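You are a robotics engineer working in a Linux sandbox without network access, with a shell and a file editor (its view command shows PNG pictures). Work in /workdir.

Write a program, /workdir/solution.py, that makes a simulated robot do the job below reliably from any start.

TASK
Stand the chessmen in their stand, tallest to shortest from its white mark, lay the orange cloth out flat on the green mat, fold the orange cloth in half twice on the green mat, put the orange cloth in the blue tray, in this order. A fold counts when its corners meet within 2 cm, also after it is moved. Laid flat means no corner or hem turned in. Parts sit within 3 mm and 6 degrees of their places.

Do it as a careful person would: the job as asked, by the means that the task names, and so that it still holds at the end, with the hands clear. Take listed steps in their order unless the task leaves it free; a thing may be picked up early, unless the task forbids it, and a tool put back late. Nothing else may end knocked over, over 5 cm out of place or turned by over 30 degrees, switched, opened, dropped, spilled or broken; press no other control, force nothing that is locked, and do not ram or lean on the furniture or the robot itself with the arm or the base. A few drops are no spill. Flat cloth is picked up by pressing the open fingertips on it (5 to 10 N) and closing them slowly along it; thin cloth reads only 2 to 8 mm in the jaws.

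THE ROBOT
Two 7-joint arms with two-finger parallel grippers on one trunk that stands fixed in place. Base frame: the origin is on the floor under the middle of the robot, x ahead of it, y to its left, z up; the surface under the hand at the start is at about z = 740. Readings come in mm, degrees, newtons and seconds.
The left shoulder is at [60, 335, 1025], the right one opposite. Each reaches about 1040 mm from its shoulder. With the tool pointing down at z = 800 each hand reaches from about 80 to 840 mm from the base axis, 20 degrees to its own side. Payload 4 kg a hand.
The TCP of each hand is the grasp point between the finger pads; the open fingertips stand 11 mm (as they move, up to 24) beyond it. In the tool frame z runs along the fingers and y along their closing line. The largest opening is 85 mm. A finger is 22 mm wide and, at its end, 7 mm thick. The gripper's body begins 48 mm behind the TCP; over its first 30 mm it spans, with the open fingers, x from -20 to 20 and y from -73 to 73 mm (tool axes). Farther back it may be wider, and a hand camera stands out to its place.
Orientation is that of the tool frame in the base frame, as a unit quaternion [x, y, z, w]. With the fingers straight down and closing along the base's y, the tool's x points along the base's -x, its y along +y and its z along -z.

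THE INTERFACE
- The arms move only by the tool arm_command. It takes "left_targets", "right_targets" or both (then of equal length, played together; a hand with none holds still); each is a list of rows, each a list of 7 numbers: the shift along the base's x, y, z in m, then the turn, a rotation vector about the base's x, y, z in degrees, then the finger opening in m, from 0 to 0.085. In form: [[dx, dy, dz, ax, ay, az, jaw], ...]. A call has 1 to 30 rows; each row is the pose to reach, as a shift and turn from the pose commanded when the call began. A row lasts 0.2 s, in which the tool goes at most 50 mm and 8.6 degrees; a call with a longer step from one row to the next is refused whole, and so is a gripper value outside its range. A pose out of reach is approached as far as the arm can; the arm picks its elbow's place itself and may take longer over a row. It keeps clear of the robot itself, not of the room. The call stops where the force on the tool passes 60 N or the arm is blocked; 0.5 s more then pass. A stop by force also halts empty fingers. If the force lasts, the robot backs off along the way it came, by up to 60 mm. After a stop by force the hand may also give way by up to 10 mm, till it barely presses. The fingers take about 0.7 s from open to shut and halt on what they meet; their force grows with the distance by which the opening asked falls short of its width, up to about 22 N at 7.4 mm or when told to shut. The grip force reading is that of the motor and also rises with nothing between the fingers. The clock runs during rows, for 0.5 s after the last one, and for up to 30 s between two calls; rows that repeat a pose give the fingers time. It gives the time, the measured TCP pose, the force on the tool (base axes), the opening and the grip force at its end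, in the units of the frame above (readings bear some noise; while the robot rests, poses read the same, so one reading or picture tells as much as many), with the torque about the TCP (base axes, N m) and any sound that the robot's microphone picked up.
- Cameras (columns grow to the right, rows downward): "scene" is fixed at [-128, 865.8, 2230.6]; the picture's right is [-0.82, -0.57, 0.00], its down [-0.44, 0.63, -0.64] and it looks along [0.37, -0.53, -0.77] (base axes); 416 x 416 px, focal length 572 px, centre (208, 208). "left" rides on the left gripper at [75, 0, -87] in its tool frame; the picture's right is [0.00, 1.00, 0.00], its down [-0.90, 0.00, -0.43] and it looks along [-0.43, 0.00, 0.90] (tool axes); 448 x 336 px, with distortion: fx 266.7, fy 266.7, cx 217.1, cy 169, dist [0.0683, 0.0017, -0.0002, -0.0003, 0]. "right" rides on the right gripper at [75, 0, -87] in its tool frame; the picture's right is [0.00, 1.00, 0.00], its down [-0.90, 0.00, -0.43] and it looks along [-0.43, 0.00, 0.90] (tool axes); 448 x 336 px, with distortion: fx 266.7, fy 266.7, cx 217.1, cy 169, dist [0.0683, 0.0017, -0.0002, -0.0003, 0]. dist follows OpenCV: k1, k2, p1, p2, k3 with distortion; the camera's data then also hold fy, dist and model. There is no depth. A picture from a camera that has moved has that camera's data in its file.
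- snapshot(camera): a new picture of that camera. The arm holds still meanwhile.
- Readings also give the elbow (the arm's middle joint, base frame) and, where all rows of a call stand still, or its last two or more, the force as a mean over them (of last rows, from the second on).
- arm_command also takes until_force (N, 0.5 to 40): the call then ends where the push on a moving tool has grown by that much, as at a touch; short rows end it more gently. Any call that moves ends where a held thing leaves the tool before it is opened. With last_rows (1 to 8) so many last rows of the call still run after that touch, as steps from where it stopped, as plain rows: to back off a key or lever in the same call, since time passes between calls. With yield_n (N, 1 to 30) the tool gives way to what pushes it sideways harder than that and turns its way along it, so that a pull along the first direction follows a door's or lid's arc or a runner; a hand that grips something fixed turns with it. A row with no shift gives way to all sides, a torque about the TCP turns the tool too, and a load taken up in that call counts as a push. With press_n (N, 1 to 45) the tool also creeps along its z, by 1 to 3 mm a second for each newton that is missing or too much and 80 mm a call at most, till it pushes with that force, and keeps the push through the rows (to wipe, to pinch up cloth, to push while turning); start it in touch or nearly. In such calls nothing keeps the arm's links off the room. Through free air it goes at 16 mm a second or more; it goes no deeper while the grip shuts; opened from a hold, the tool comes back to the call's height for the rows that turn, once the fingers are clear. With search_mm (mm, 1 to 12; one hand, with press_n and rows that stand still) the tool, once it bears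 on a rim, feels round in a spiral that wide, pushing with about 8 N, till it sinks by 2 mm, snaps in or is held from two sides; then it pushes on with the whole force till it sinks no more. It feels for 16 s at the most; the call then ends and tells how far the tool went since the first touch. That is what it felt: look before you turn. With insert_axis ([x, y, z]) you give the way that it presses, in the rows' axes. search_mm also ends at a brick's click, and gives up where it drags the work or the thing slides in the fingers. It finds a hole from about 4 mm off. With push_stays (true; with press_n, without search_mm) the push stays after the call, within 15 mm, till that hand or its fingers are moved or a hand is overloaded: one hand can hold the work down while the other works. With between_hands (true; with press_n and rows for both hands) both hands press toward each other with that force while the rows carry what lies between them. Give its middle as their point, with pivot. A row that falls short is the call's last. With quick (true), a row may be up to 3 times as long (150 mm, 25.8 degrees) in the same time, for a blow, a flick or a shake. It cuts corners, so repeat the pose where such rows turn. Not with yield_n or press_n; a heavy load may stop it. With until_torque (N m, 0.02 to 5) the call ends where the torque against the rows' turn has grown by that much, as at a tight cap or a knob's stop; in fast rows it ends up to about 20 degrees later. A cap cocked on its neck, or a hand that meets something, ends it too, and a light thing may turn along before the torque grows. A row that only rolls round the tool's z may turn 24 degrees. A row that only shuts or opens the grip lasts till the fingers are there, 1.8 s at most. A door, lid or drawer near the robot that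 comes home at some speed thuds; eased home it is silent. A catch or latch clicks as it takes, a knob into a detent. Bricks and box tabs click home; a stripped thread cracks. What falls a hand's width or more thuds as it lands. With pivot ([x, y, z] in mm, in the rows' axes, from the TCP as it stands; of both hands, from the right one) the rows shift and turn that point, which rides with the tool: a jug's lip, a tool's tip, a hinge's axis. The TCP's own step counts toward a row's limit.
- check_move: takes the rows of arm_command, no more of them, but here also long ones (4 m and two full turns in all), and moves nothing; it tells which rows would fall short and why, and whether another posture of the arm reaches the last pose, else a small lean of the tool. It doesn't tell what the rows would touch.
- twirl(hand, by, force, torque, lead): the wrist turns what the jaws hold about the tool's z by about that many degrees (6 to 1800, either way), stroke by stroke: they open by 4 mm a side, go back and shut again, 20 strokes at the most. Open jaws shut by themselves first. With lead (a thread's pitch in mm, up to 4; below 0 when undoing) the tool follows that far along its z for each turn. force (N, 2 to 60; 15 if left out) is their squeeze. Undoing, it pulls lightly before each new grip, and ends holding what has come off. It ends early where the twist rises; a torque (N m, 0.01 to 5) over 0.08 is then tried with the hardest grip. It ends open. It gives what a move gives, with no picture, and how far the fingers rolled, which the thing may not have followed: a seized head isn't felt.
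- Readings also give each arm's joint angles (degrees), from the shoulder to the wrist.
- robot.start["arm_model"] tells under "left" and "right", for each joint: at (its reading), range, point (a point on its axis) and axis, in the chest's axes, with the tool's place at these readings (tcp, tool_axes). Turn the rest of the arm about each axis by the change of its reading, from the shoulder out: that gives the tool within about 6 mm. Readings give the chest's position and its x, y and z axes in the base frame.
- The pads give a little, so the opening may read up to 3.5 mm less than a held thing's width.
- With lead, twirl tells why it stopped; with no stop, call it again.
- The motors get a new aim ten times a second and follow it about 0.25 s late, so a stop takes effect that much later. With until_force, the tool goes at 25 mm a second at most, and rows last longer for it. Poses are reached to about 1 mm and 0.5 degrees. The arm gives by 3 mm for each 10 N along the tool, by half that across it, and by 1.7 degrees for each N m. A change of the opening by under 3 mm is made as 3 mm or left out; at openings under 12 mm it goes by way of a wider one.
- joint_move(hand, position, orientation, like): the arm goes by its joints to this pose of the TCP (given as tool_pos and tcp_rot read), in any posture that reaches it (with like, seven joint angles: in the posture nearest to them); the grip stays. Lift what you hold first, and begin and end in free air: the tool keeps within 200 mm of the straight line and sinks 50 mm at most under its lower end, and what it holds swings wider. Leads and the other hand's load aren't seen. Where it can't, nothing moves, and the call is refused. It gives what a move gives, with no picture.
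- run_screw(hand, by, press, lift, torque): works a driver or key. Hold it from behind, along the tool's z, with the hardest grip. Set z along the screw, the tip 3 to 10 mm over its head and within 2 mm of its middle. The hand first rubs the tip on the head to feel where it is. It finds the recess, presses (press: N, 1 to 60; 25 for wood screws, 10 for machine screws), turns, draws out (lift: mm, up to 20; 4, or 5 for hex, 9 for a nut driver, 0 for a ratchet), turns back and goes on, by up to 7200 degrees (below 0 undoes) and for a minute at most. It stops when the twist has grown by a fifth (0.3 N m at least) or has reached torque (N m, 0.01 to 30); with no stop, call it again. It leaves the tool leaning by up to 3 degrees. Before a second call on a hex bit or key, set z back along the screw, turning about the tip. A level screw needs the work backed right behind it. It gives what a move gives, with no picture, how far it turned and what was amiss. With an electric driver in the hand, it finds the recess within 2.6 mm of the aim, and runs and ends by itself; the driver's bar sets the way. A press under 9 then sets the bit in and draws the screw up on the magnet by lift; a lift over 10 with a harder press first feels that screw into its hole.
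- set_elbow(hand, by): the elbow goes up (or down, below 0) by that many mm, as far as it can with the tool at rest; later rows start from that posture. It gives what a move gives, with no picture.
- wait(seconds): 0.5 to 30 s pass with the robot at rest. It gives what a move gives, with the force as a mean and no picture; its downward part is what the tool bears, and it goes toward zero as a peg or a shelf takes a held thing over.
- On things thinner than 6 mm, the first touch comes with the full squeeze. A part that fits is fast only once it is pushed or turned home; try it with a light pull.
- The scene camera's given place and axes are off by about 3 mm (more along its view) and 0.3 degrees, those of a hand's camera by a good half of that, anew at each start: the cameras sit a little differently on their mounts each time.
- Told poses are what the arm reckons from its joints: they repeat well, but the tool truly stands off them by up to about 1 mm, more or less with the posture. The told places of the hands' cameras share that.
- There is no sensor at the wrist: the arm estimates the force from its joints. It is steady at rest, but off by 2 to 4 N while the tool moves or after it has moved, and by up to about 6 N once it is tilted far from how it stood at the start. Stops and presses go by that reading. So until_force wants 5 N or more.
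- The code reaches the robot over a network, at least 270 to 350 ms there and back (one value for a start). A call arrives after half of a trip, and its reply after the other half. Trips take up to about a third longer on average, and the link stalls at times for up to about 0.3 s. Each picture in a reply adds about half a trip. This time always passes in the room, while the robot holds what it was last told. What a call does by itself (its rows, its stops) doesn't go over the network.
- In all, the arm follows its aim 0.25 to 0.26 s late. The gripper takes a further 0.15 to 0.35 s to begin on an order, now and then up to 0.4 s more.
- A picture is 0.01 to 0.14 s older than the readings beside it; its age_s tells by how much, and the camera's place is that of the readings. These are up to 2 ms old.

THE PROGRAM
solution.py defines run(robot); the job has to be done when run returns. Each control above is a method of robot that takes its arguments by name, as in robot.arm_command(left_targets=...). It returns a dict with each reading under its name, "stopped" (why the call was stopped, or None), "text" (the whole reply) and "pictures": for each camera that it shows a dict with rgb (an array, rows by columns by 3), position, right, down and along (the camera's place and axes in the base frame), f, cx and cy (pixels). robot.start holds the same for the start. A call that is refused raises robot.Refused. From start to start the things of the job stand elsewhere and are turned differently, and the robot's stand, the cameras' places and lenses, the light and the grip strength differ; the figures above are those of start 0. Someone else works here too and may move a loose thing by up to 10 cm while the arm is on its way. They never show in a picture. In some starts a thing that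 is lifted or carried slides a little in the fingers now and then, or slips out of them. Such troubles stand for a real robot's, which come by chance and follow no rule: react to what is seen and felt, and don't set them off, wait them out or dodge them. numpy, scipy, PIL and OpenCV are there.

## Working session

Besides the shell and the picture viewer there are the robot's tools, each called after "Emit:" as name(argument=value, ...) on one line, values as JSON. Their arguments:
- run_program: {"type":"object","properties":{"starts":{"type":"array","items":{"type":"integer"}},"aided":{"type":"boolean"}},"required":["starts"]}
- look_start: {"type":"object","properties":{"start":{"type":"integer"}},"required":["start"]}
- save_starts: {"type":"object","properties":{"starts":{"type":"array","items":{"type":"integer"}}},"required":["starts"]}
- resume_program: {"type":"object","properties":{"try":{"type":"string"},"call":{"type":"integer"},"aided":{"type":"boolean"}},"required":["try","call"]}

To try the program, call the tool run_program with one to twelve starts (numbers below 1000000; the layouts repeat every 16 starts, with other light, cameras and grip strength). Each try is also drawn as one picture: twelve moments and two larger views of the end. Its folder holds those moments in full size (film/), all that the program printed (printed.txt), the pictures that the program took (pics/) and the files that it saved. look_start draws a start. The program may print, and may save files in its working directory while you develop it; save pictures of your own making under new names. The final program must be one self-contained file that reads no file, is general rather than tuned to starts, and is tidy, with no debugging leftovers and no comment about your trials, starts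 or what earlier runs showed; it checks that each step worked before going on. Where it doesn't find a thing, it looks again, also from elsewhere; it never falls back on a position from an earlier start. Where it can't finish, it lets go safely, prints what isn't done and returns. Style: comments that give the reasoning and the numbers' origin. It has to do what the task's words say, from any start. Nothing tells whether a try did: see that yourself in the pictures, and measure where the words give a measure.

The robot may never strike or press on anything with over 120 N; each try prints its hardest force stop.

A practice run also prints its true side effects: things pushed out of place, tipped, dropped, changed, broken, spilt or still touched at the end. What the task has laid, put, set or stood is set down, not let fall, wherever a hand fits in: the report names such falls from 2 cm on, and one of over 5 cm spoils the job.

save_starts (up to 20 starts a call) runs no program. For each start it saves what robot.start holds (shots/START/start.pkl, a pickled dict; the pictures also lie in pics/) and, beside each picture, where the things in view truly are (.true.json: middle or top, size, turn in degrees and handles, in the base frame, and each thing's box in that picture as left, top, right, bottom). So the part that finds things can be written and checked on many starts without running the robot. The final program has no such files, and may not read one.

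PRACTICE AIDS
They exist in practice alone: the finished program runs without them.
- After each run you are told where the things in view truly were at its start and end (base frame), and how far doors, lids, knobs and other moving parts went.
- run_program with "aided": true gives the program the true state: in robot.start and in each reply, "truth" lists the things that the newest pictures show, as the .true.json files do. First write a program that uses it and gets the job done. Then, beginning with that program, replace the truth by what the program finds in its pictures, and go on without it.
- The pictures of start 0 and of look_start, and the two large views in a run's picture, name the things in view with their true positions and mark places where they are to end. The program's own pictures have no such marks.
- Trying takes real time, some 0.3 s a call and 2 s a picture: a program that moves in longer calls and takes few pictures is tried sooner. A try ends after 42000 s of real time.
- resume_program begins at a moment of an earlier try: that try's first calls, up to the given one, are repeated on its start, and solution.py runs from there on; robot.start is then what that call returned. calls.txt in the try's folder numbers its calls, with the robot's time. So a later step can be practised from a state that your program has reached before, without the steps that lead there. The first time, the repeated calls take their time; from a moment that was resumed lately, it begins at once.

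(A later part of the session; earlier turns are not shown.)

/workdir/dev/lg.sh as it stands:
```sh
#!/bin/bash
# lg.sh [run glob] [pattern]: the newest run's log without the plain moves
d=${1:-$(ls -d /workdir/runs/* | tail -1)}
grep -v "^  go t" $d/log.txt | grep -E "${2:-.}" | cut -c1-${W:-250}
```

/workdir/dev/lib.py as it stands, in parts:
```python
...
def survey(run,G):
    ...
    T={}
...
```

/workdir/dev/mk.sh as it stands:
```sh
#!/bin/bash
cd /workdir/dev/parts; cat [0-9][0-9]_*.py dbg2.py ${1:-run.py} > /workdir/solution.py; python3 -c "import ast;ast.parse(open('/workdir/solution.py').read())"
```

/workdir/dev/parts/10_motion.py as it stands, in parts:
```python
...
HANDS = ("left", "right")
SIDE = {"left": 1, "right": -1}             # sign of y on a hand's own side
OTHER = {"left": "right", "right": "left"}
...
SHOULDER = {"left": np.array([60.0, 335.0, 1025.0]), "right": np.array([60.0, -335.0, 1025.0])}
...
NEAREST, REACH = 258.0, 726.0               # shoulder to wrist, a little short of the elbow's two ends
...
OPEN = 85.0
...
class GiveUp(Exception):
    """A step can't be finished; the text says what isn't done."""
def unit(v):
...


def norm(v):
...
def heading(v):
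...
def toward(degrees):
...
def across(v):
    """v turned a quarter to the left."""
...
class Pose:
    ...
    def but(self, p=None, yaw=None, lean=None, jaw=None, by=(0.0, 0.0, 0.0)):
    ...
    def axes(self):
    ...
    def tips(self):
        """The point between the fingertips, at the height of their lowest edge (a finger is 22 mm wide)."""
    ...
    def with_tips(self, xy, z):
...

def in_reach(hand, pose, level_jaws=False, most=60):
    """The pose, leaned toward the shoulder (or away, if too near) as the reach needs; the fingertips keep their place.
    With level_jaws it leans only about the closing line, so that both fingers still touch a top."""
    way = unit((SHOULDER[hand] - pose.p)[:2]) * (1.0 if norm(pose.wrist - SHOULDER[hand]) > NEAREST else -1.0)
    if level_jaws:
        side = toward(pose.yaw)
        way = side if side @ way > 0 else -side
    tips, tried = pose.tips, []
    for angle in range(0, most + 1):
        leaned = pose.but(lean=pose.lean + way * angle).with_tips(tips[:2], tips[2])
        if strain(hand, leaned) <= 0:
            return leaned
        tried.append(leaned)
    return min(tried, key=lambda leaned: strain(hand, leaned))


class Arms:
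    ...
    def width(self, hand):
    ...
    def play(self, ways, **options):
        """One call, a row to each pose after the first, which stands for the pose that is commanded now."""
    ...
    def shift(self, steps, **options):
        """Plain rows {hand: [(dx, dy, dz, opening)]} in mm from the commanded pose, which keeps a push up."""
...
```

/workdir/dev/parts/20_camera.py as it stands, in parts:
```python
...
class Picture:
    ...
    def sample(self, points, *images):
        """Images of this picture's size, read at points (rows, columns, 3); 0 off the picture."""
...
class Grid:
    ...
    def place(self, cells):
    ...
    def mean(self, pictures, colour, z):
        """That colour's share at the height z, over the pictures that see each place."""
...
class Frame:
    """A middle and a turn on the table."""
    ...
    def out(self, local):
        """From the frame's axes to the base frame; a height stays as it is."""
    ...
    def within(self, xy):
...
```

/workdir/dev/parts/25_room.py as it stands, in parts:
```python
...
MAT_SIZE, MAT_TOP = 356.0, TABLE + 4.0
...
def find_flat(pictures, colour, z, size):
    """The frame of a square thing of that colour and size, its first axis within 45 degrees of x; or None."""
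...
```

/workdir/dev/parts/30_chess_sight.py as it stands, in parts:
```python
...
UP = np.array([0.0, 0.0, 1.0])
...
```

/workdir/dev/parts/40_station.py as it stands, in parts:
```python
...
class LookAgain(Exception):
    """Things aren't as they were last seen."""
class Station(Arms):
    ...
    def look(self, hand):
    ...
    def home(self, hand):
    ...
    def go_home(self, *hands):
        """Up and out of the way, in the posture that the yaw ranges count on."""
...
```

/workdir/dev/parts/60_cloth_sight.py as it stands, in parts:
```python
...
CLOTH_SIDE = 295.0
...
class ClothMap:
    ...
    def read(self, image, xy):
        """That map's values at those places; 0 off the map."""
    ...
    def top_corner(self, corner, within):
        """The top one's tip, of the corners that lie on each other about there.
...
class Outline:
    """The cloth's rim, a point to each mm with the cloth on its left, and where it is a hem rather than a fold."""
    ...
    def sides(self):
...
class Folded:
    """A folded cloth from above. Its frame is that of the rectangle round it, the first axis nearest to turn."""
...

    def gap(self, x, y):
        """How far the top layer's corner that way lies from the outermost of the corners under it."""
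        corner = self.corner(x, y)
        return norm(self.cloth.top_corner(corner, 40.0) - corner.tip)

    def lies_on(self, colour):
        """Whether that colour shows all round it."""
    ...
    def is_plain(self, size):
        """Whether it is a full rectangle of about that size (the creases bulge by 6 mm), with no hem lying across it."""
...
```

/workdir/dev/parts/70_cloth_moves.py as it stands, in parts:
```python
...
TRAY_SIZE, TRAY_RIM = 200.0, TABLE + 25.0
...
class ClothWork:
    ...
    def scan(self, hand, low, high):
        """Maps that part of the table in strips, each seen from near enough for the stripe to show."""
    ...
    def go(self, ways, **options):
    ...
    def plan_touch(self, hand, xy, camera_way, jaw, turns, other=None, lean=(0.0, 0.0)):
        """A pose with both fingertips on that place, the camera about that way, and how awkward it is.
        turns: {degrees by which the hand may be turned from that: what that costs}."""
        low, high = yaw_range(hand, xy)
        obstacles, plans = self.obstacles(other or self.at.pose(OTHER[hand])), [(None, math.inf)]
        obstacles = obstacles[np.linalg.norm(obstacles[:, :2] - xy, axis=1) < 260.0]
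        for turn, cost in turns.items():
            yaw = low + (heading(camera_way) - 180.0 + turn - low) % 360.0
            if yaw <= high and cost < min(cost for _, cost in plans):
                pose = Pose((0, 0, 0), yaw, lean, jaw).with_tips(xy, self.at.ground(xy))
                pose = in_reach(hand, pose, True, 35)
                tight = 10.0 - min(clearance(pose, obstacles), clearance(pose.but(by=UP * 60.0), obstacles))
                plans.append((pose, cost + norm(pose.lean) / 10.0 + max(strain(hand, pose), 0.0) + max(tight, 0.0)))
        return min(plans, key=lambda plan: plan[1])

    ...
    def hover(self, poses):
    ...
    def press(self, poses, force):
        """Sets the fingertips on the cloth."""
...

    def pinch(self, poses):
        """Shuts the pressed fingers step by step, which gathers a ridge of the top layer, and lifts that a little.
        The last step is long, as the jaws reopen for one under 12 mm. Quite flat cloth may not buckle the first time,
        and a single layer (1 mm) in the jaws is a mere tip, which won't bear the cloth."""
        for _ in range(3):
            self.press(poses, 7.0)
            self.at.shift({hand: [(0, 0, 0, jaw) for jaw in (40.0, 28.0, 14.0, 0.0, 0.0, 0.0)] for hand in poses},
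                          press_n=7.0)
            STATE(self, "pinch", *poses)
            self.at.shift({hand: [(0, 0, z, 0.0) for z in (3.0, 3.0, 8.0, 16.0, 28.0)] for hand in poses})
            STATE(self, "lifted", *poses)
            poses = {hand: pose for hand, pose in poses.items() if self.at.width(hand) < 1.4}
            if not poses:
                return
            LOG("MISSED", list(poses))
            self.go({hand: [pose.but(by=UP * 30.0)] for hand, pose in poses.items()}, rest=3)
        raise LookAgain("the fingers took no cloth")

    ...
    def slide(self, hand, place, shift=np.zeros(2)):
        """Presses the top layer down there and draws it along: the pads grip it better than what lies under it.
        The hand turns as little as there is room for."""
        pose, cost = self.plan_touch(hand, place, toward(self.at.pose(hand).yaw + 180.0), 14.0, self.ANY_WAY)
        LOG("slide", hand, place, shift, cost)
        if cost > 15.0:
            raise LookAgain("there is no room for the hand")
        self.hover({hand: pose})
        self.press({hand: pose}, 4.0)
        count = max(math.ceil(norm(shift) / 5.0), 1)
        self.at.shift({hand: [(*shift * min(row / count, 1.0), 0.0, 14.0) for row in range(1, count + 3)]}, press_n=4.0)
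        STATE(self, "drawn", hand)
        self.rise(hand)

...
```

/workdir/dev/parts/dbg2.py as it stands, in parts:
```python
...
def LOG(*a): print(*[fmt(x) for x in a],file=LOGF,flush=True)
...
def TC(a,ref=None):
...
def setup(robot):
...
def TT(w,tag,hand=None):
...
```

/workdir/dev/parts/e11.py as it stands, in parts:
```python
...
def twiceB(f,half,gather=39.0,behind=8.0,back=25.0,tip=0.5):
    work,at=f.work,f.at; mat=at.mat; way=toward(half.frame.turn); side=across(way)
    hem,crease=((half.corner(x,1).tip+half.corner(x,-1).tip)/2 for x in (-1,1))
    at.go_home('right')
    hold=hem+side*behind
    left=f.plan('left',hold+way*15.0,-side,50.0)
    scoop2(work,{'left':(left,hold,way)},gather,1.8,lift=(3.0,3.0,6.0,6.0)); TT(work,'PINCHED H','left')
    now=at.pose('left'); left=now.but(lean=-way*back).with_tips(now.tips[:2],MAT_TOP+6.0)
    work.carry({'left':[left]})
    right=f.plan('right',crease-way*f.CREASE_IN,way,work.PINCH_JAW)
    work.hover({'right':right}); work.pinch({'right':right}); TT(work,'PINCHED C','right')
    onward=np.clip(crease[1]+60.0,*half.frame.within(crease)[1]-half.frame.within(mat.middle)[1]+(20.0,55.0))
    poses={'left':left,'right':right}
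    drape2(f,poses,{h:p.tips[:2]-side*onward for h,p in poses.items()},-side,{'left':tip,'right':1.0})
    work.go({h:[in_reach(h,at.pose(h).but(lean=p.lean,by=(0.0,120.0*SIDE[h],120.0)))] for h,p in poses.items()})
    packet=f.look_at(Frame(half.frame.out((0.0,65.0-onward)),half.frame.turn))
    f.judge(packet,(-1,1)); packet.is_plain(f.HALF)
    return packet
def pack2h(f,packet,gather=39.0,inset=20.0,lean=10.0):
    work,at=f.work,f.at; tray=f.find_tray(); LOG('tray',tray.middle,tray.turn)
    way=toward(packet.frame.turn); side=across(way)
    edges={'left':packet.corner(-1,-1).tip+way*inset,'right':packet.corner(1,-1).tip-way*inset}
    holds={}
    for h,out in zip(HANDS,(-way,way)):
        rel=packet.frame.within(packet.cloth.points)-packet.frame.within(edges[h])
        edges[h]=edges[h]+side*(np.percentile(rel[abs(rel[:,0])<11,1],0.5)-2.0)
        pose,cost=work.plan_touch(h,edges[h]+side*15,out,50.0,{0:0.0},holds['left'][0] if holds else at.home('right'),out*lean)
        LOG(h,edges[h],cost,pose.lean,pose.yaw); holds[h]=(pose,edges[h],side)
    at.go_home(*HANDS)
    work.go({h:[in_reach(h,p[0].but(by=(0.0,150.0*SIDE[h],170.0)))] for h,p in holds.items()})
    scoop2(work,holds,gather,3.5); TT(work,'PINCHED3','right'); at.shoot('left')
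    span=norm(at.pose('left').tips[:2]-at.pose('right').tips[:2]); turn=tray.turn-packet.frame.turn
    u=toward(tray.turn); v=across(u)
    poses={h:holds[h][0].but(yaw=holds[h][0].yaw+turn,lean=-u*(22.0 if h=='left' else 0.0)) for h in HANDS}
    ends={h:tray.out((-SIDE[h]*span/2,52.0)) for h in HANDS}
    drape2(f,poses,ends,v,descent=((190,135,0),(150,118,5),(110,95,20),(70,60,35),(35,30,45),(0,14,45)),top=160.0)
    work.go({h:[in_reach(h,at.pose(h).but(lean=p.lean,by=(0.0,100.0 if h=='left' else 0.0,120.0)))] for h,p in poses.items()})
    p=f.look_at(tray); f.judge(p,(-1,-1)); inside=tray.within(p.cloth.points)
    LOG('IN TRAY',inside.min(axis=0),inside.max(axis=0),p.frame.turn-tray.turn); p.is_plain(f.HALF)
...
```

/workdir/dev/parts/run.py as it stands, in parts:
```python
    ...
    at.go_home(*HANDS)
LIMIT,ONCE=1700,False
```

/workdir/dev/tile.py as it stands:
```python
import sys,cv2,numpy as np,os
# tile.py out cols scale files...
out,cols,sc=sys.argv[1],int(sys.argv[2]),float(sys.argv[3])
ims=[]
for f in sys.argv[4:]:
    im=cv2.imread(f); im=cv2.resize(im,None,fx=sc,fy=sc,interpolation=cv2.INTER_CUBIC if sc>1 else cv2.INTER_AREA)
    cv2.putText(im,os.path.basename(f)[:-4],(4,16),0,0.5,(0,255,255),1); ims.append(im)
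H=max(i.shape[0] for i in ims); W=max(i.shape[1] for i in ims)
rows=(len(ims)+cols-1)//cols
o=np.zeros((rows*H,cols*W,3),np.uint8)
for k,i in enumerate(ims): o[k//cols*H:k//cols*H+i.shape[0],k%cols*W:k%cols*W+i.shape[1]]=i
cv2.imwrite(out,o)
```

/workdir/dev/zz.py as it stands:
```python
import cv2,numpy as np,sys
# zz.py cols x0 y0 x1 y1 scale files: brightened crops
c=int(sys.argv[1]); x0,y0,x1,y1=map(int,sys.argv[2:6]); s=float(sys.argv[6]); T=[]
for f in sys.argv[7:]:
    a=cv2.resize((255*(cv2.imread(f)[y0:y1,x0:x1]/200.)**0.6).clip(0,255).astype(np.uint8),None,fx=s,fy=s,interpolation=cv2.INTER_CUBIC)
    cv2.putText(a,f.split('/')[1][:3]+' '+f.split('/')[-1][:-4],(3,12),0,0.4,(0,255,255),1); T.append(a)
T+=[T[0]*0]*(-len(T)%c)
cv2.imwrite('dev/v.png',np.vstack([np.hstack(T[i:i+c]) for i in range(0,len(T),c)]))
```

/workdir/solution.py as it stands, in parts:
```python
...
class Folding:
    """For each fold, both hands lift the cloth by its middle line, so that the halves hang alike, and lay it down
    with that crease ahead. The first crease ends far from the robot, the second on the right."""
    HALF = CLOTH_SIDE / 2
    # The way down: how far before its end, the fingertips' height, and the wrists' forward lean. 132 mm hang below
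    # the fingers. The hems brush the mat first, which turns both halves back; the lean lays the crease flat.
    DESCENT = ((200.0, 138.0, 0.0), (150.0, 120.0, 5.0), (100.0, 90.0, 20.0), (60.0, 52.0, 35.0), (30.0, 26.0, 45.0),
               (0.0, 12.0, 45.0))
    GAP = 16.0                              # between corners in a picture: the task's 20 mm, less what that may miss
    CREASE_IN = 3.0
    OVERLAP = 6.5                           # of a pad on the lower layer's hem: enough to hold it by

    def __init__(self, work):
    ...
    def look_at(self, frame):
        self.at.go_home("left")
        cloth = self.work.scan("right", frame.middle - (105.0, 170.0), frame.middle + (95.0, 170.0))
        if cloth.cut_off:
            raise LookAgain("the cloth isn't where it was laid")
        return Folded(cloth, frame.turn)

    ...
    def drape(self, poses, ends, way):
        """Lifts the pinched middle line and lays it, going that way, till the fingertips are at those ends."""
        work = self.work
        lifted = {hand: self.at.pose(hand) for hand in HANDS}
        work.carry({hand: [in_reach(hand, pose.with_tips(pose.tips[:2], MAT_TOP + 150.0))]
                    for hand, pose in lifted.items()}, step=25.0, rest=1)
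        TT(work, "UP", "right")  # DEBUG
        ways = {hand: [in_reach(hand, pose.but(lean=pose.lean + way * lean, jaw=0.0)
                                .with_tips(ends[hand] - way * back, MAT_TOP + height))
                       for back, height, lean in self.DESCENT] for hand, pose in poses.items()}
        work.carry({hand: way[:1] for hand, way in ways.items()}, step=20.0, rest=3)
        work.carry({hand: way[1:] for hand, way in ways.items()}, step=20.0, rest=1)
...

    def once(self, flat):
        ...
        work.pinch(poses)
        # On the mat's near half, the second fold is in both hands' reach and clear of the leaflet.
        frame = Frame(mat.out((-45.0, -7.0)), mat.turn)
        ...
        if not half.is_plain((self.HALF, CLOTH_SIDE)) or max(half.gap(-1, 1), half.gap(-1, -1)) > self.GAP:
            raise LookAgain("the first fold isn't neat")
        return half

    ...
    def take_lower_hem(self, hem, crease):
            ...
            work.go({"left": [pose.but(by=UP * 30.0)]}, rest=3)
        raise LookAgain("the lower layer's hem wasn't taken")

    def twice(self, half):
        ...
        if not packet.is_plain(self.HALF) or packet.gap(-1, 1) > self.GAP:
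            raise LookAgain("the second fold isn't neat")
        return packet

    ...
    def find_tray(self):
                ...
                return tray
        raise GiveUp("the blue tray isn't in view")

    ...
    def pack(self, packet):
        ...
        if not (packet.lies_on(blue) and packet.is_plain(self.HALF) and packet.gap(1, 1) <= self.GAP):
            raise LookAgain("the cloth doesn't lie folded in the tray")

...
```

```bash
cd /workdir && cp dev/parts/85_fold.py dev/old_85_fold_d.py && cat > dev/parts/85_fold.py <<'EOF'


# ---- Steps 3 and 4: the folds, and the way into the tray

class Folding:
    """For each fold, both hands lift the cloth by its middle line, so that the halves hang alike, and lay it down
    with that crease ahead. The first crease ends far from the robot, the second on the right."""
    HALF = CLOTH_SIDE / 2
    # The way down: how far before its end, the fingertips' height, and the wrists' forward lean. 132 mm hang below
    # the fingers. The hems brush the mat first, which turns both halves back; the lean lays the crease flat.
    DESCENT = ((185.0, 138.0, 0.0), (145.0, 119.0, 5.0), (100.0, 90.0, 20.0), (60.0, 52.0, 35.0), (30.0, 26.0, 45.0),
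               (0.0, 12.0, 45.0))
    GAP = 16.0                              # between corners in a picture: the task's 20 mm, less what that may miss
    JAW = 46.0
    AWAY = {"left": 22.0, "right": 0.0}     # 140 mm apart, the hands' bodies clear each other if one leans away so far

    def __init__(self, work):
        self.work, self.at = work, work.at

    def look_at(self, frame):
        self.at.go_home("left")
        cloth = self.work.scan("right", frame.middle - (105.0, 170.0), frame.middle + (95.0, 170.0))
        if cloth.cut_off:
            raise LookAgain("the cloth isn't where it was laid")
        return Folded(cloth, frame.turn)

    def plan(self, hand, xy, camera_way, jaw):
        """As plan_touch, for hands whose leans are set so that they clear each other."""
        pose, cost = self.work.plan_touch(hand, xy, camera_way, jaw, {0: 0.0}, self.at.home(OTHER[hand]))
        LOG("plan", hand, xy, cost)
        if cost > 15.0:
            raise LookAgain("there is no room for the hand")
        return pose

    def drape(self, poses, ends, way):
        """Lifts the pinched middle line and lays it, going that way, till the fingertips are at those ends."""
        work = self.work
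        held = {hand: self.at.pose(hand).but(lean=pose.lean) for hand, pose in poses.items()}
        work.carry({hand: [in_reach(hand, pose.with_tips(self.at.pose(hand).tips[:2], MAT_TOP + height))
                           for height in (70.0, 150.0)] for hand, pose in held.items()}, step=25.0, rest=1)
        TT(work, "UP", "right")  # DEBUG
        ways = {hand: [in_reach(hand, pose.but(lean=pose.lean + way * lean, jaw=0.0)
                                .with_tips(ends[hand] - way * back, MAT_TOP + height))
                       for back, height, lean in self.DESCENT] for hand, pose in poses.items()}
        work.carry({hand: way[:1] for hand, way in ways.items()}, step=20.0, rest=3)
        work.carry({hand: way[1:] for hand, way in ways.items()}, step=20.0, rest=1)
        TT(work, "DOWN", "right")  # DEBUG
        # The fingers open just enough, and draw back along themselves.
        self.at.shift({hand: [(*self.at.pose(hand).axes[:, 2] * -back, 22.0) for back in (0, 0, 0, 10, 25, 40, 70)]
                       for hand in HANDS})
        TT(work, "LET GO", "right")  # DEBUG

    def part_hands(self):
        """Up and apart, with the hands' lean kept."""
        poses = {hand: self.at.pose(hand) for hand in HANDS}
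        self.work.go({hand: [in_reach(hand, pose.but(by=(0.0, 110.0 * (hand == "left"), 120.0)))]
                      for hand, pose in poses.items()})

    def once(self, flat):
        work, mat = self.work, self.at.mat
        edges = dict(zip(HANDS, (flat.tips[:2].mean(axis=0), flat.tips[2:].mean(axis=0))))
        line, span = unit(edges["left"] - edges["right"]), norm(edges["left"] - edges["right"]) - 2 * Outline.HOLD
        poses = {hand: self.plan(hand, edges[hand] - SIDE[hand] * line * Outline.HOLD, SIDE[hand] * line, work.PINCH_JAW)
                 for hand in HANDS}
        work.hover(poses)
        work.pinch(poses)
        # On the mat's near half, the second fold is in both hands' reach and clear of the leaflet.
        frame = Frame(mat.out((-45.0, -7.0)), mat.turn)
        turned = {hand: pose.but(yaw=pose.yaw + mat.turn + 90.0 - heading(line), lean=(0.0, 0.0))
                  for hand, pose in poses.items()}
        self.drape(turned, {hand: frame.out((65.0, SIDE[hand] * span / 2)) for hand in HANDS}, toward(mat.turn))
        return self.check_half(frame)

    def check_half(self, frame):
        half = self.look_at(frame)
        self.judge(half, (-1, 1), (-1, -1))  # DEBUG
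        if not half.is_plain((self.HALF, CLOTH_SIDE)) or max(half.gap(-1, 1), half.gap(-1, -1)) > self.GAP:
            raise LookAgain("the first fold isn't neat")
        return half

    def judge(self, folded, *which):  # DEBUG
        for x, y in which:  # DEBUG
            corner = folded.corner(x, y)  # DEBUG
            try: top = folded.cloth.top_corner(corner, 40.0)  # DEBUG
            except LookAgain: top = None  # DEBUG
            LOG("JUDGE", corner.tip, top, folded.size, folded.frame.turn, TC(self.at))  # DEBUG

    def heels(self, way):
        """The middle between the left pads' rear edges (a pad is 22 mm wide), facing that way."""
        return Frame(self.at.pose("left").tips[:2] - way * 11.0, heading(way))

    def edge_ahead(self, way):
        """How far before those heels the cloth begins, seen just inside the fingers. In the hand's shadow only the
        ratio of red to green tells cloth from mat."""
        picture, ahead = self.at.look("left"), np.arange(-14.0, 45.0, 0.25)
        places = np.stack(np.meshgrid(ahead, (-16.0, -13.0, 13.0, 16.0), MAT_TOP + 0.5), axis=-1)[:, :, 0]
        ratio, = picture.sample(self.heels(way).out(places), (picture.soft[..., 0] + 5.0) / (picture.soft[..., 1] + 5.0))
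        LOG("GAPS", (ratio < 1.3).cumprod(axis=1).sum(axis=1) * 0.25 - 14, self.heels(way).middle, self.at.pose("left").tips[2])
        return ahead[0] + 0.25 * np.median((ratio < 1.3).cumprod(axis=1).sum(axis=1))

    def take_lower_hem(self, hem, way, lean):
        """A pinch takes the top layer only, and the lower one would fall open. So the pads slide up to the hem on
        their heels: their raised toes pass over the lower layer and push the top one back. Then they pinch the lower
        one, which bears the top one like a saddle. Tells whether they hold it."""
        work, at = self.work, self.at
        upright = self.plan("left", hem, -way, self.JAW)
        pose = upright.but(lean=-way * lean).with_tips(hem - way * 16.0, MAT_TOP)
        work.hover({"left": pose})
        work.press({"left": pose}, 3.0)
        floor, gap = at.pose("left").tips[2], self.edge_ahead(way)
        for _ in range(3):
            # A layer of 2.4 mm meets the sloping pads 16 mm before their heels; they go 3 mm farther.
            count = max(int((gap - 13.0) / 2.0), 1)
            at.shift({"left": [(*way * (gap - 13.0) * min(row / count, 1.0), 0.0, self.JAW) for row in range(1, count + 3)]},
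                     press_n=3.0)
            gap = self.edge_ahead(way)
            if gap < 16.5:
                break
        else:
            return False
        # Upright about the toes, which must not lift: the top layer would spring back under them.
        middle = self.heels(way).out((11.0, 0.0))
        at.play({"left": [at.pose("left")] + [upright.but(lean=-way * lean * part).with_tips(middle + way * on, floor + rise)
                                              for part, on, rise in [(0.6, 0.7, 0.8), (0.25, 1.4, 1.4)] + [(0, 2.0, 1.6)] * 3]})
        at.shift({"left": [(0, 0, 0, self.JAW)] * 3}, press_n=7.0)
        self.edge_ahead(way)  # DEBUG
        at.shift({"left": [(0, 0, 0, jaw) for jaw in (38.0, 28.0, 14.0, 0.0, 0.0, 0.0)]}, press_n=7.0)
        at.shift({"left": [(0, 0, z, 0.0) for z in (3.0, 3.0, 6.0, 6.0)]})
        TT(work, "PINCHED H", "left")  # DEBUG
        return at.width("left") > 1.4

    def twice(self, half):
        work, mat = self.work, self.at.mat
        # The toes stand 3 to 4 mm high at these leans: between one layer and two.
        for lean in (8.5, 11.0, 9.5):
            way = toward(half.frame.turn)
            hem, crease = (half.edge((half.corner(x, 1).tip + half.corner(x, -1).tip) / 2, -x * way, self.JAW / 2 + 9.0)
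                           for x in (-1, 1))
            self.at.go_home("right")
            if self.take_lower_hem(hem, way, lean):
                break
            LOG("MISSED hem")
            self.at.shift({"left": [(0, 0, z, self.JAW) for z in (3.0, 3.0, 3.0, 30.0)]})
            half = self.check_half(half.frame)
        else:
            raise LookAgain("the lower layer's hem wasn't taken")
        left = self.at.pose("left")
        left = left.but(lean=-way * self.AWAY["left"]).with_tips(left.tips[:2], MAT_TOP + 6.0)
        work.carry({"left": [left]})
        right = self.plan("right", crease - way * 3.0, way, self.JAW)
        work.hover({"right": right})
        work.pinch({"right": right}, thickest=7.0)
        TT(work, "PINCHED C", "right")  # DEBUG
        # Both hands reach best about 60 mm right of the robot's middle; the packet has to end on the mat.
        now = mat.within(crease)[1]
        move = mat.out((-30.0, np.clip(now - crease[1] - 60.0, -100.0, -10.0) - now)) - mat.middle
        self.drape({"left": left, "right": right.but(lean=(0.0, 0.0))},
                   {hand: self.at.pose(hand).tips[:2] + move for hand in HANDS}, -across(way))
        self.part_hands()
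        packet = self.look_at(Frame(half.frame.out((0.0, 65.0)) + move, half.frame.turn))
        self.judge(packet, (-1, 1))  # DEBUG
        if not packet.is_plain(self.HALF) or packet.gap(-1, 1) > self.GAP:
            raise LookAgain("the second fold isn't neat")
        return packet

    def find_tray(self):
        for turn in range(3):
            near = [(*self.work.tray.middle + (-40.0, 0.0), 0.0)] if self.work.tray and not turn else None
            tray = find_flat(self.at.survey("right", turn, near), blue, TRAY_RIM - 5.0, TRAY_SIZE)
            if tray is not None:
                self.work.tray = tray
                return tray
        raise GiveUp("the blue tray isn't in view")

    def bite(self, packet):
        """Takes all four layers at both ends of the second crease. The hands lean away from the packet as far as
        they reach, so that the lower fingers slide under its rounded edge like ramps."""
        work, way, jaw = self.work, toward(packet.frame.turn), 38.0
        along, depth = packet.frame.within(packet.cloth.points).T
        ends = np.percentile(along[depth < depth.min() + 35.0], (2.0, 98.0)) + (14.0, -14.0)
        inward, poses = across(way), {}
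        for hand, end in zip(HANDS, ends):
            edge, outward = packet.edge(packet.frame.out((end, 0.0)), inward, 11.0), -SIDE[hand] * way
            pose = self.plan(hand, edge, outward, jaw).but(lean=outward * 10.0 - inward * 45.0)
            pose = in_reach(hand, pose.with_tips(edge, MAT_TOP), inward)
            # The lower finger is 7 mm thick, and starts 10 mm before the edge.
            tilt = math.radians(-pose.lean @ inward)
            poses[hand] = pose.with_tips(edge + inward * (jaw / 2 * math.cos(tilt) - 10.0), MAT_TOP + 7.0 * math.sin(tilt) + 0.3)
            LOG("bite", hand, edge, pose.lean)
        self.at.go_home(*HANDS)
        work.go({hand: [in_reach(hand, pose.but(lean=(pose.lean[0], 0.0), by=(0.0, 150.0 * SIDE[hand], 170.0)))]
                 for hand, pose in poses.items()})
        work.hover(poses)
        work.go({hand: [pose.but(by=UP * 10.0), pose] for hand, pose in poses.items()}, step=15.0, rest=2)
        work.go({hand: [pose.but(by=(*inward * 23.0, 0.0))] for hand, pose in poses.items()}, step=4.0, rest=2)
        self.at.shift({hand: [(0, 0, 0, jaw) for jaw in (26.0, 14.0, 0.0, 0.0, 0.0)] for hand in HANDS})
        TT(work, "PINCHED3", "right")  # DEBUG
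        return all(self.at.width(hand) > 3.0 for hand in HANDS)

    def tow(self, packet, tray):
        """Draws the packet over the tray's rim with its crease raised. Its open side trails on the ground, which
        keeps the layers together. The hands keep their places on it, so it ends in the tray's middle."""
        work, held = self.work, {hand: self.at.pose(hand) for hand in HANDS}

        def carry(stations, **options):
            ways = {hand: [] for hand in HANDS}
            for frame, back, height, lean in stations:
                way = toward(frame.turn)
                for hand, pose in held.items():
                    turned = pose.but(yaw=pose.yaw + frame.turn - packet.turn, lean=-way * self.AWAY[hand] - across(way) * lean)
                    xy = frame.out(packet.within(pose.tips) + (0.0, back))
                    ways[hand].append(in_reach(hand, turned.with_tips(xy, MAT_TOP + height), across(way)))
            work.carry(ways, **options)

        # Each station: a frame, how far short of it the packet is, the fingertips' height and the wrists' lean.
        carry([(packet, 8.0, 45.0, 25.0), (packet, 15.0, 80.0, 15.0), (tray, 210.0, 80.0, 10.0)], step=15.0)
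        TT(work, "STAGE3", "right")  # DEBUG
        carry([(tray, 100.0, 80.0, 20.0), (tray, 60.0, 68.0, 20.0), (tray, 30.0, 42.0, 20.0), (tray, 0.0, 14.0, 20.0)],
              step=12.0, rest=1)
        TT(work, "DOWN3", "right")  # DEBUG
        LOG("leans", self.at.pose("left").lean, self.at.pose("right").lean)
        back = -across(toward(tray.turn))
        self.at.shift({hand: [(*back * on, z, 24.0) for on, z in [(0, 0)] * 3 + [(3, 8), (8, 20), (12, 40), (12, 70)]]
                       for hand in HANDS})
        TT(work, "LET GO3", "right")  # DEBUG
        self.part_hands()

    def pack(self, packet):
        tray = self.find_tray()
        LOG("tray", tray.middle, tray.turn)
        if not self.bite(packet):
            raise LookAgain("the packet isn't in the fingers")
        self.tow(packet.frame, tray)
        packet = self.look_at(tray)
        self.judge(packet, (-1, 1))  # DEBUG
        inside = tray.within(packet.cloth.points)  # DEBUG
        LOG("IN TRAY", inside.min(axis=0), inside.max(axis=0), packet.frame.turn - tray.turn)
        if not (packet.lies_on(blue) and packet.is_plain(self.HALF) and packet.gap(-1, 1) <= self.GAP):
            raise LookAgain("the cloth doesn't lie folded in the tray")
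EOF
python3 - <<'EOF'
import re
p='/workdir/dev/parts/10_motion.py'; s=open(p).read()
old=s[s.index('def in_reach('):s.index('    tips, tried = pose.tips, []')]
new='''def in_reach(hand, pose, line=None, most=60):
    """The pose, leaned toward the shoulder (or away, if too near) as the reach needs; the fingertips keep their place.
    With a line, it leans only along that."""
    way = unit((SHOULDER[hand] - pose.p)[:2]) * (1.0 if norm(pose.wrist - SHOULDER[hand]) > NEAREST else -1.0)
    if line is not None:
        way = line if line @ way > 0 else -line
'''
s=s.replace(old,new); open(p,'w').write(s)
p='/workdir/dev/parts/70_cloth_moves.py'; s=open(p).read()
s=s.replace("pose = in_reach(hand, pose, True, 35)","pose = in_reach(hand, pose, toward(yaw), 35)        # so both fingers still touch")
s=s.replace("def pinch(self, poses):","def pinch(self, poses, thickest=OPEN):")
s=s.replace("if self.at.width(hand) < 1.4}","if not 1.4 <= self.at.width(hand) <= thickest}")
open(p,'w').write(s)
p='/workdir/dev/parts/60_cloth_sight.py'; s=open(p).read()
s=s.replace('''    def gap(self, x, y):''','''    def edge(self, xy, inward, reach):
        """Where a line through xy enters the outline, for pads that reach so far to its sides. The map trims 2 mm."""
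        depth, aside = Frame(xy, heading(inward)).within(self.cloth.points).T
        return xy + inward * (np.percentile(depth[abs(aside) < reach], 0.5) - 2.0)

    def gap(self, x, y):''')
open(p,'w').write(s)
EOF
grep -n "in_reach(.*True" dev/parts/[0-9]*.py
cat > dev/parts/r4.py <<'EOF'
def run(robot):
    at,w=setup(robot); f=Folding(w)
    half=f.look_at(Frame(at.mat.out((-40.0,-7.0)),0.0)); TT(w,'HALF','right')
    try: f.pack(f.twice(half)); print('DONE')
    except LookAgain as why: print(why); LOG('FAILED',why)
EOF
bash dev/mk.sh r4.py; python3 dev/undef.py
```

```text
(no output)
```

Emit:
resume_program(try="063_start58", call=276, aided=true)

```text
start 58: the program ran to its end; ended at 661 s after 45 calls; force stops 0; side effects: none; picture: runs/111_start58/film.png
truly, at the start (base frame, mm): walnut display stand middle [637.0, 287.0, 750.0], turned -81.0 degrees; brass king middle [475.0, 137.0, 780.0], turned -68.0 degrees; brass queen middle [476.0, 380.0, 775.0], turned 122.0 degrees; brass bishop middle [550.0, 230.0, 770.0], turned -24.0 degrees; brass rook middle [550.0, 143.0, 765.0], turned 138.0 degrees; brass pawn middle [481.0, 196.0, 761.0], turned 138.0 degrees; brass pawn middle [460.0, 331.0, 761.0], turned -12.0 degrees; orange cloth middle [835.0, -335.0, 758.0], its own corners [[755.0, -291.0, 749.0], [752.0, -386.0, 751.0], [935.0, -331.0, 741.0], [875.0, -206.0, 741.0]], 35% lying open; green mat top [612.0, -80.0, 744.0], turned 90.0 degrees; blue tray top [556.0, -390.0, 744.0], turned 85.0 degrees; blue tray middle [556.0, -390.0, 752.0], turned -95.0 degrees
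truly, at the end (base frame, mm): walnut display stand middle [637.0, 288.0, 750.0], turned -82.0 degrees; brass king middle [622.0, 392.0, 792.0], turned -52.0 degrees; brass queen middle [628.0, 350.0, 787.0], turned 142.0 degrees; brass bishop middle [634.0, 309.0, 782.0], turned -4.0 degrees; brass rook middle [640.0, 267.0, 777.0], turned 157.0 degrees; brass pawn middle [646.0, 226.0, 773.0], turned 155.0 degrees; brass pawn middle [652.0, 184.0, 773.0], turned 4.0 degrees; orange cloth middle [534.0, -39.0, 748.0], its own corners [[450.0, 23.0, 746.0], [470.0, 34.0, 748.0], [471.0, 28.0, 750.0], [454.0, 18.0, 745.0]], 28% lying open; green mat top [612.0, -80.0, 744.0], turned 90.0 degrees; blue tray middle [556.0, -390.0, 752.0], turned -95.0 degrees
the second fold isn't neat
```

```bash
cd /workdir && cut -c1-230 runs/111*/log.txt | grep -v "^  go"; ls runs/111*/ runs/111*/pics; cat dev/e12v.sh
```

```text
setup [612.00 -80.00] [556. -390.] -5.00 901
MAP 1 scan t571 open 0.50 [[[497 60] 0.99 F e0] [[498 -239] 0.99 F e3]] | [[[501 -237 747] [497 60 745] [497 61 747] [498 -235 756]] 758.00 0.53]
HALF c571 30.40 85.20 [[[501 -237 747] [497 60 745] [497 61 747] [498 -235 756]] top 758.00 max 298.03 pairs 3.61]
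plan left [493. -89.7] 0.00
  press t586 l [475 -90 767] y-0 l8 F [-0.5 0.6 4.1] w46.4
GAPS [28.5 28.5 29. 29. ] [466.6 -90.1] 744.31
GAPS [15.2 15.2 15.5 15.5] [481.8 -90.7] 744.08
GAPS [15. 15. 15.5 15.5] [485.1 -90.6] 745.35
PINCHED H c604 2.40 85.20 [[[489 -215 748] [488 36 745] [490 38 746] [491 -214 757]] top 771.00 max 253.00 pairs 2.83]
plan right [642. -87.8] 0.00
  press t615 r [642 -88 767] y-180 l0 F [0.5 -0.7 6.2] w46.4
  pinch t623 r [643 -88 769] y-180 l0 F [-0.1 0. 7.2] w1.9
  lifted t625 r [642 -88 794] y-180 l0 F [-0.6 -0.6 0.6] w1.9
PINCHED C c625 1.90 1.90 [[[499 -216 747] [502 37 745] [507 29 747] [501 -214 756]] top 796.00 max 253.02 pairs 9.43]
UP c628 1.90 1.90 [[[481 -105 783] [509 -90 776] [519 -82 782] [488 -111 783]] top 927.00 max 44.42 pairs 12.81 [[-28 -15 7] [0 0 0] [10 8 6] [-21 -21 7]]]
DOWN c636 1.90 1.90 [[[450 23 746] [470 33 747] [479 34 750] [454 18 745]] top 783.00 max 31.02 pairs 9.06 [[-4 5 1] [16 15 2] [25 16 5] [0 0 0]]]
LET GO c640 22.10 22.10 [[[450 23 746] [470 34 748] [471 28 750] [454 18 745]] top 763.00 max 22.83 pairs 6.40 [[-4 5 1] [16 16 3] [17 10 5] [0 0 0]]]
MAP 2 scan t660 open 0.27 [[[451 24] 0.53 F e2] [[471 30] 0.50  e2]] | [[[450 23 746] [470 34 748] [471 28 750] [454 18 745]] 763.00 0.28]
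JUDGE [450.6 21.8] [472.2 27. ] [165.8 156.8] 5.47 [[[450 23 746] [470 34 748] [471 28 750] [454 18 745]] top 763.00 max 22.83 pairs 6.40 [[-4 5 1] [16 16 3] [17 10 5] [0 0 0]]]
plain [165.8 156.8] 0.90 0
FAILED the second fold isn't neat
runs/111_start58/:
calls.txt
film
film.png
log.txt
map_001_scan.jpg
map_001_scan.pkl
map_002_scan.jpg
map_002_scan.pkl
pics
printed.txt
solution.py

runs/111_start58/pics:
324_right.json
324_right.png
325_scene.json
325_scene.png
327_right.json
327_right.png
328_right.json
328_right.png
330_right.json
330_right.png
332_right.json
332_right.png
333_right.json
333_right.png
339_left.json
339_left.png
341_left.json
341_left.png
344_left.json
344_left.png
348_left.json
348_left.png
355_right.json
355_right.png
357_right.json
357_right.png
361_right.json
361_right.png
363_right.json
363_right.png
369_right.json
369_right.png
371_right.json
371_right.png
#!/bin/bash
cd /workdir; d=$(ls -d runs/* | tail -1)
dev/lg.sh "" "^[A-Za-z]|shut|>" | grep -v -E "^(MAP|plan|None|setup|HALF|HEM|start|BEFORE|UNDER|JUDGE|tray|crease|stepped)" | sed -E 's/\[\[\[[0-9].*\]\] (top [0-9]+)\.00 (max [0-9.]+) pairs [0-9.]+ (\[\[.*)/\1 \2 \3/' | cut -c1-170
python3 dev/zz.py 4 110 120 330 260 1.45 $(ls $d/pics/*_left.png | sed -n "${2:-2,5p}"); cp dev/v.png dev/v3.png
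rm -f dev/v2.png; python3 dev/tile.py dev/v2.png 4 0.71 $(ls $d/pics/*.png | grep -v scene | sed -n "${1:-10,30p}") >/dev/null
python3 -c "
import cv2,numpy as np
I=[x for x in (cv2.imread('dev/v3.png'),cv2.imread('dev/v2.png')) if x is not None]; W=max(x.shape[1] for x in I); cv2.imwrite('dev/v.png',np.vstack([np.pad(x,((0,0),(0,W-x.shape[1]),(0,0))) for x in I]))"
```

```bash
cd /workdir && d=runs/111_start58; python3 dev/tile.py dev/v.png 3 1.0 $d/pics/348_left.png $d/pics/355_right.png $d/pics/357_right.png $d/pics/361_right.png $d/pics/363_right.png $d/map_002_scan.jpg
```

```text
(no output)
```

View /workdir/dev/v.png

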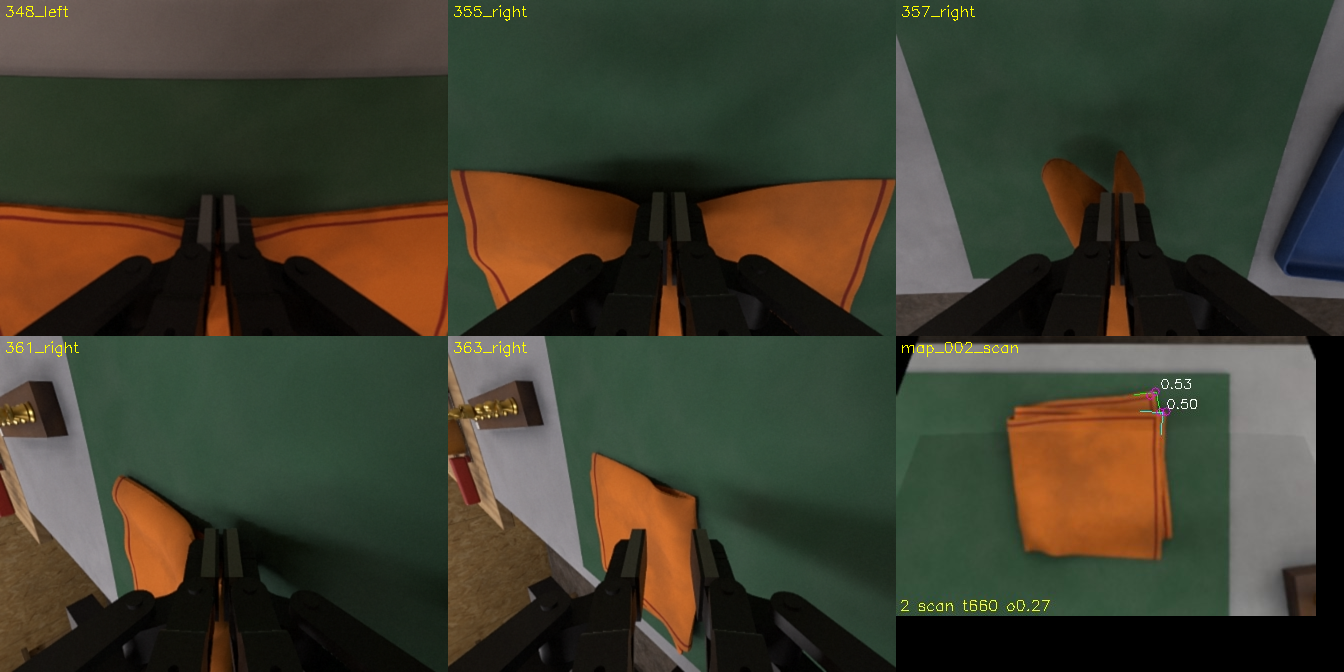

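```bash
cd /workdir && python3 - <<'EOF'
p='/workdir/dev/parts/85_fold.py'; s=open(p).read()
s=s.replace('''            if self.take_lower_hem(hem, way, lean):''','''            # The half that ends underneath sags from the raised hem, which costs it 10 mm.
            if self.take_lower_hem(hem + across(way) * 5.0, way, lean):''')
open(p,'w').write(s)
p='/workdir/dev/parts/run.py'; s=open(p).read()
s=s.replace("LIMIT,ONCE=1700,False","LIMIT,ONCE=1200,True\nFolding.GAP=30.0")
open(p,'w').write(s)
EOF
bash dev/mk.sh run.py; python3 dev/undef.py
```

```text
(no output)
```

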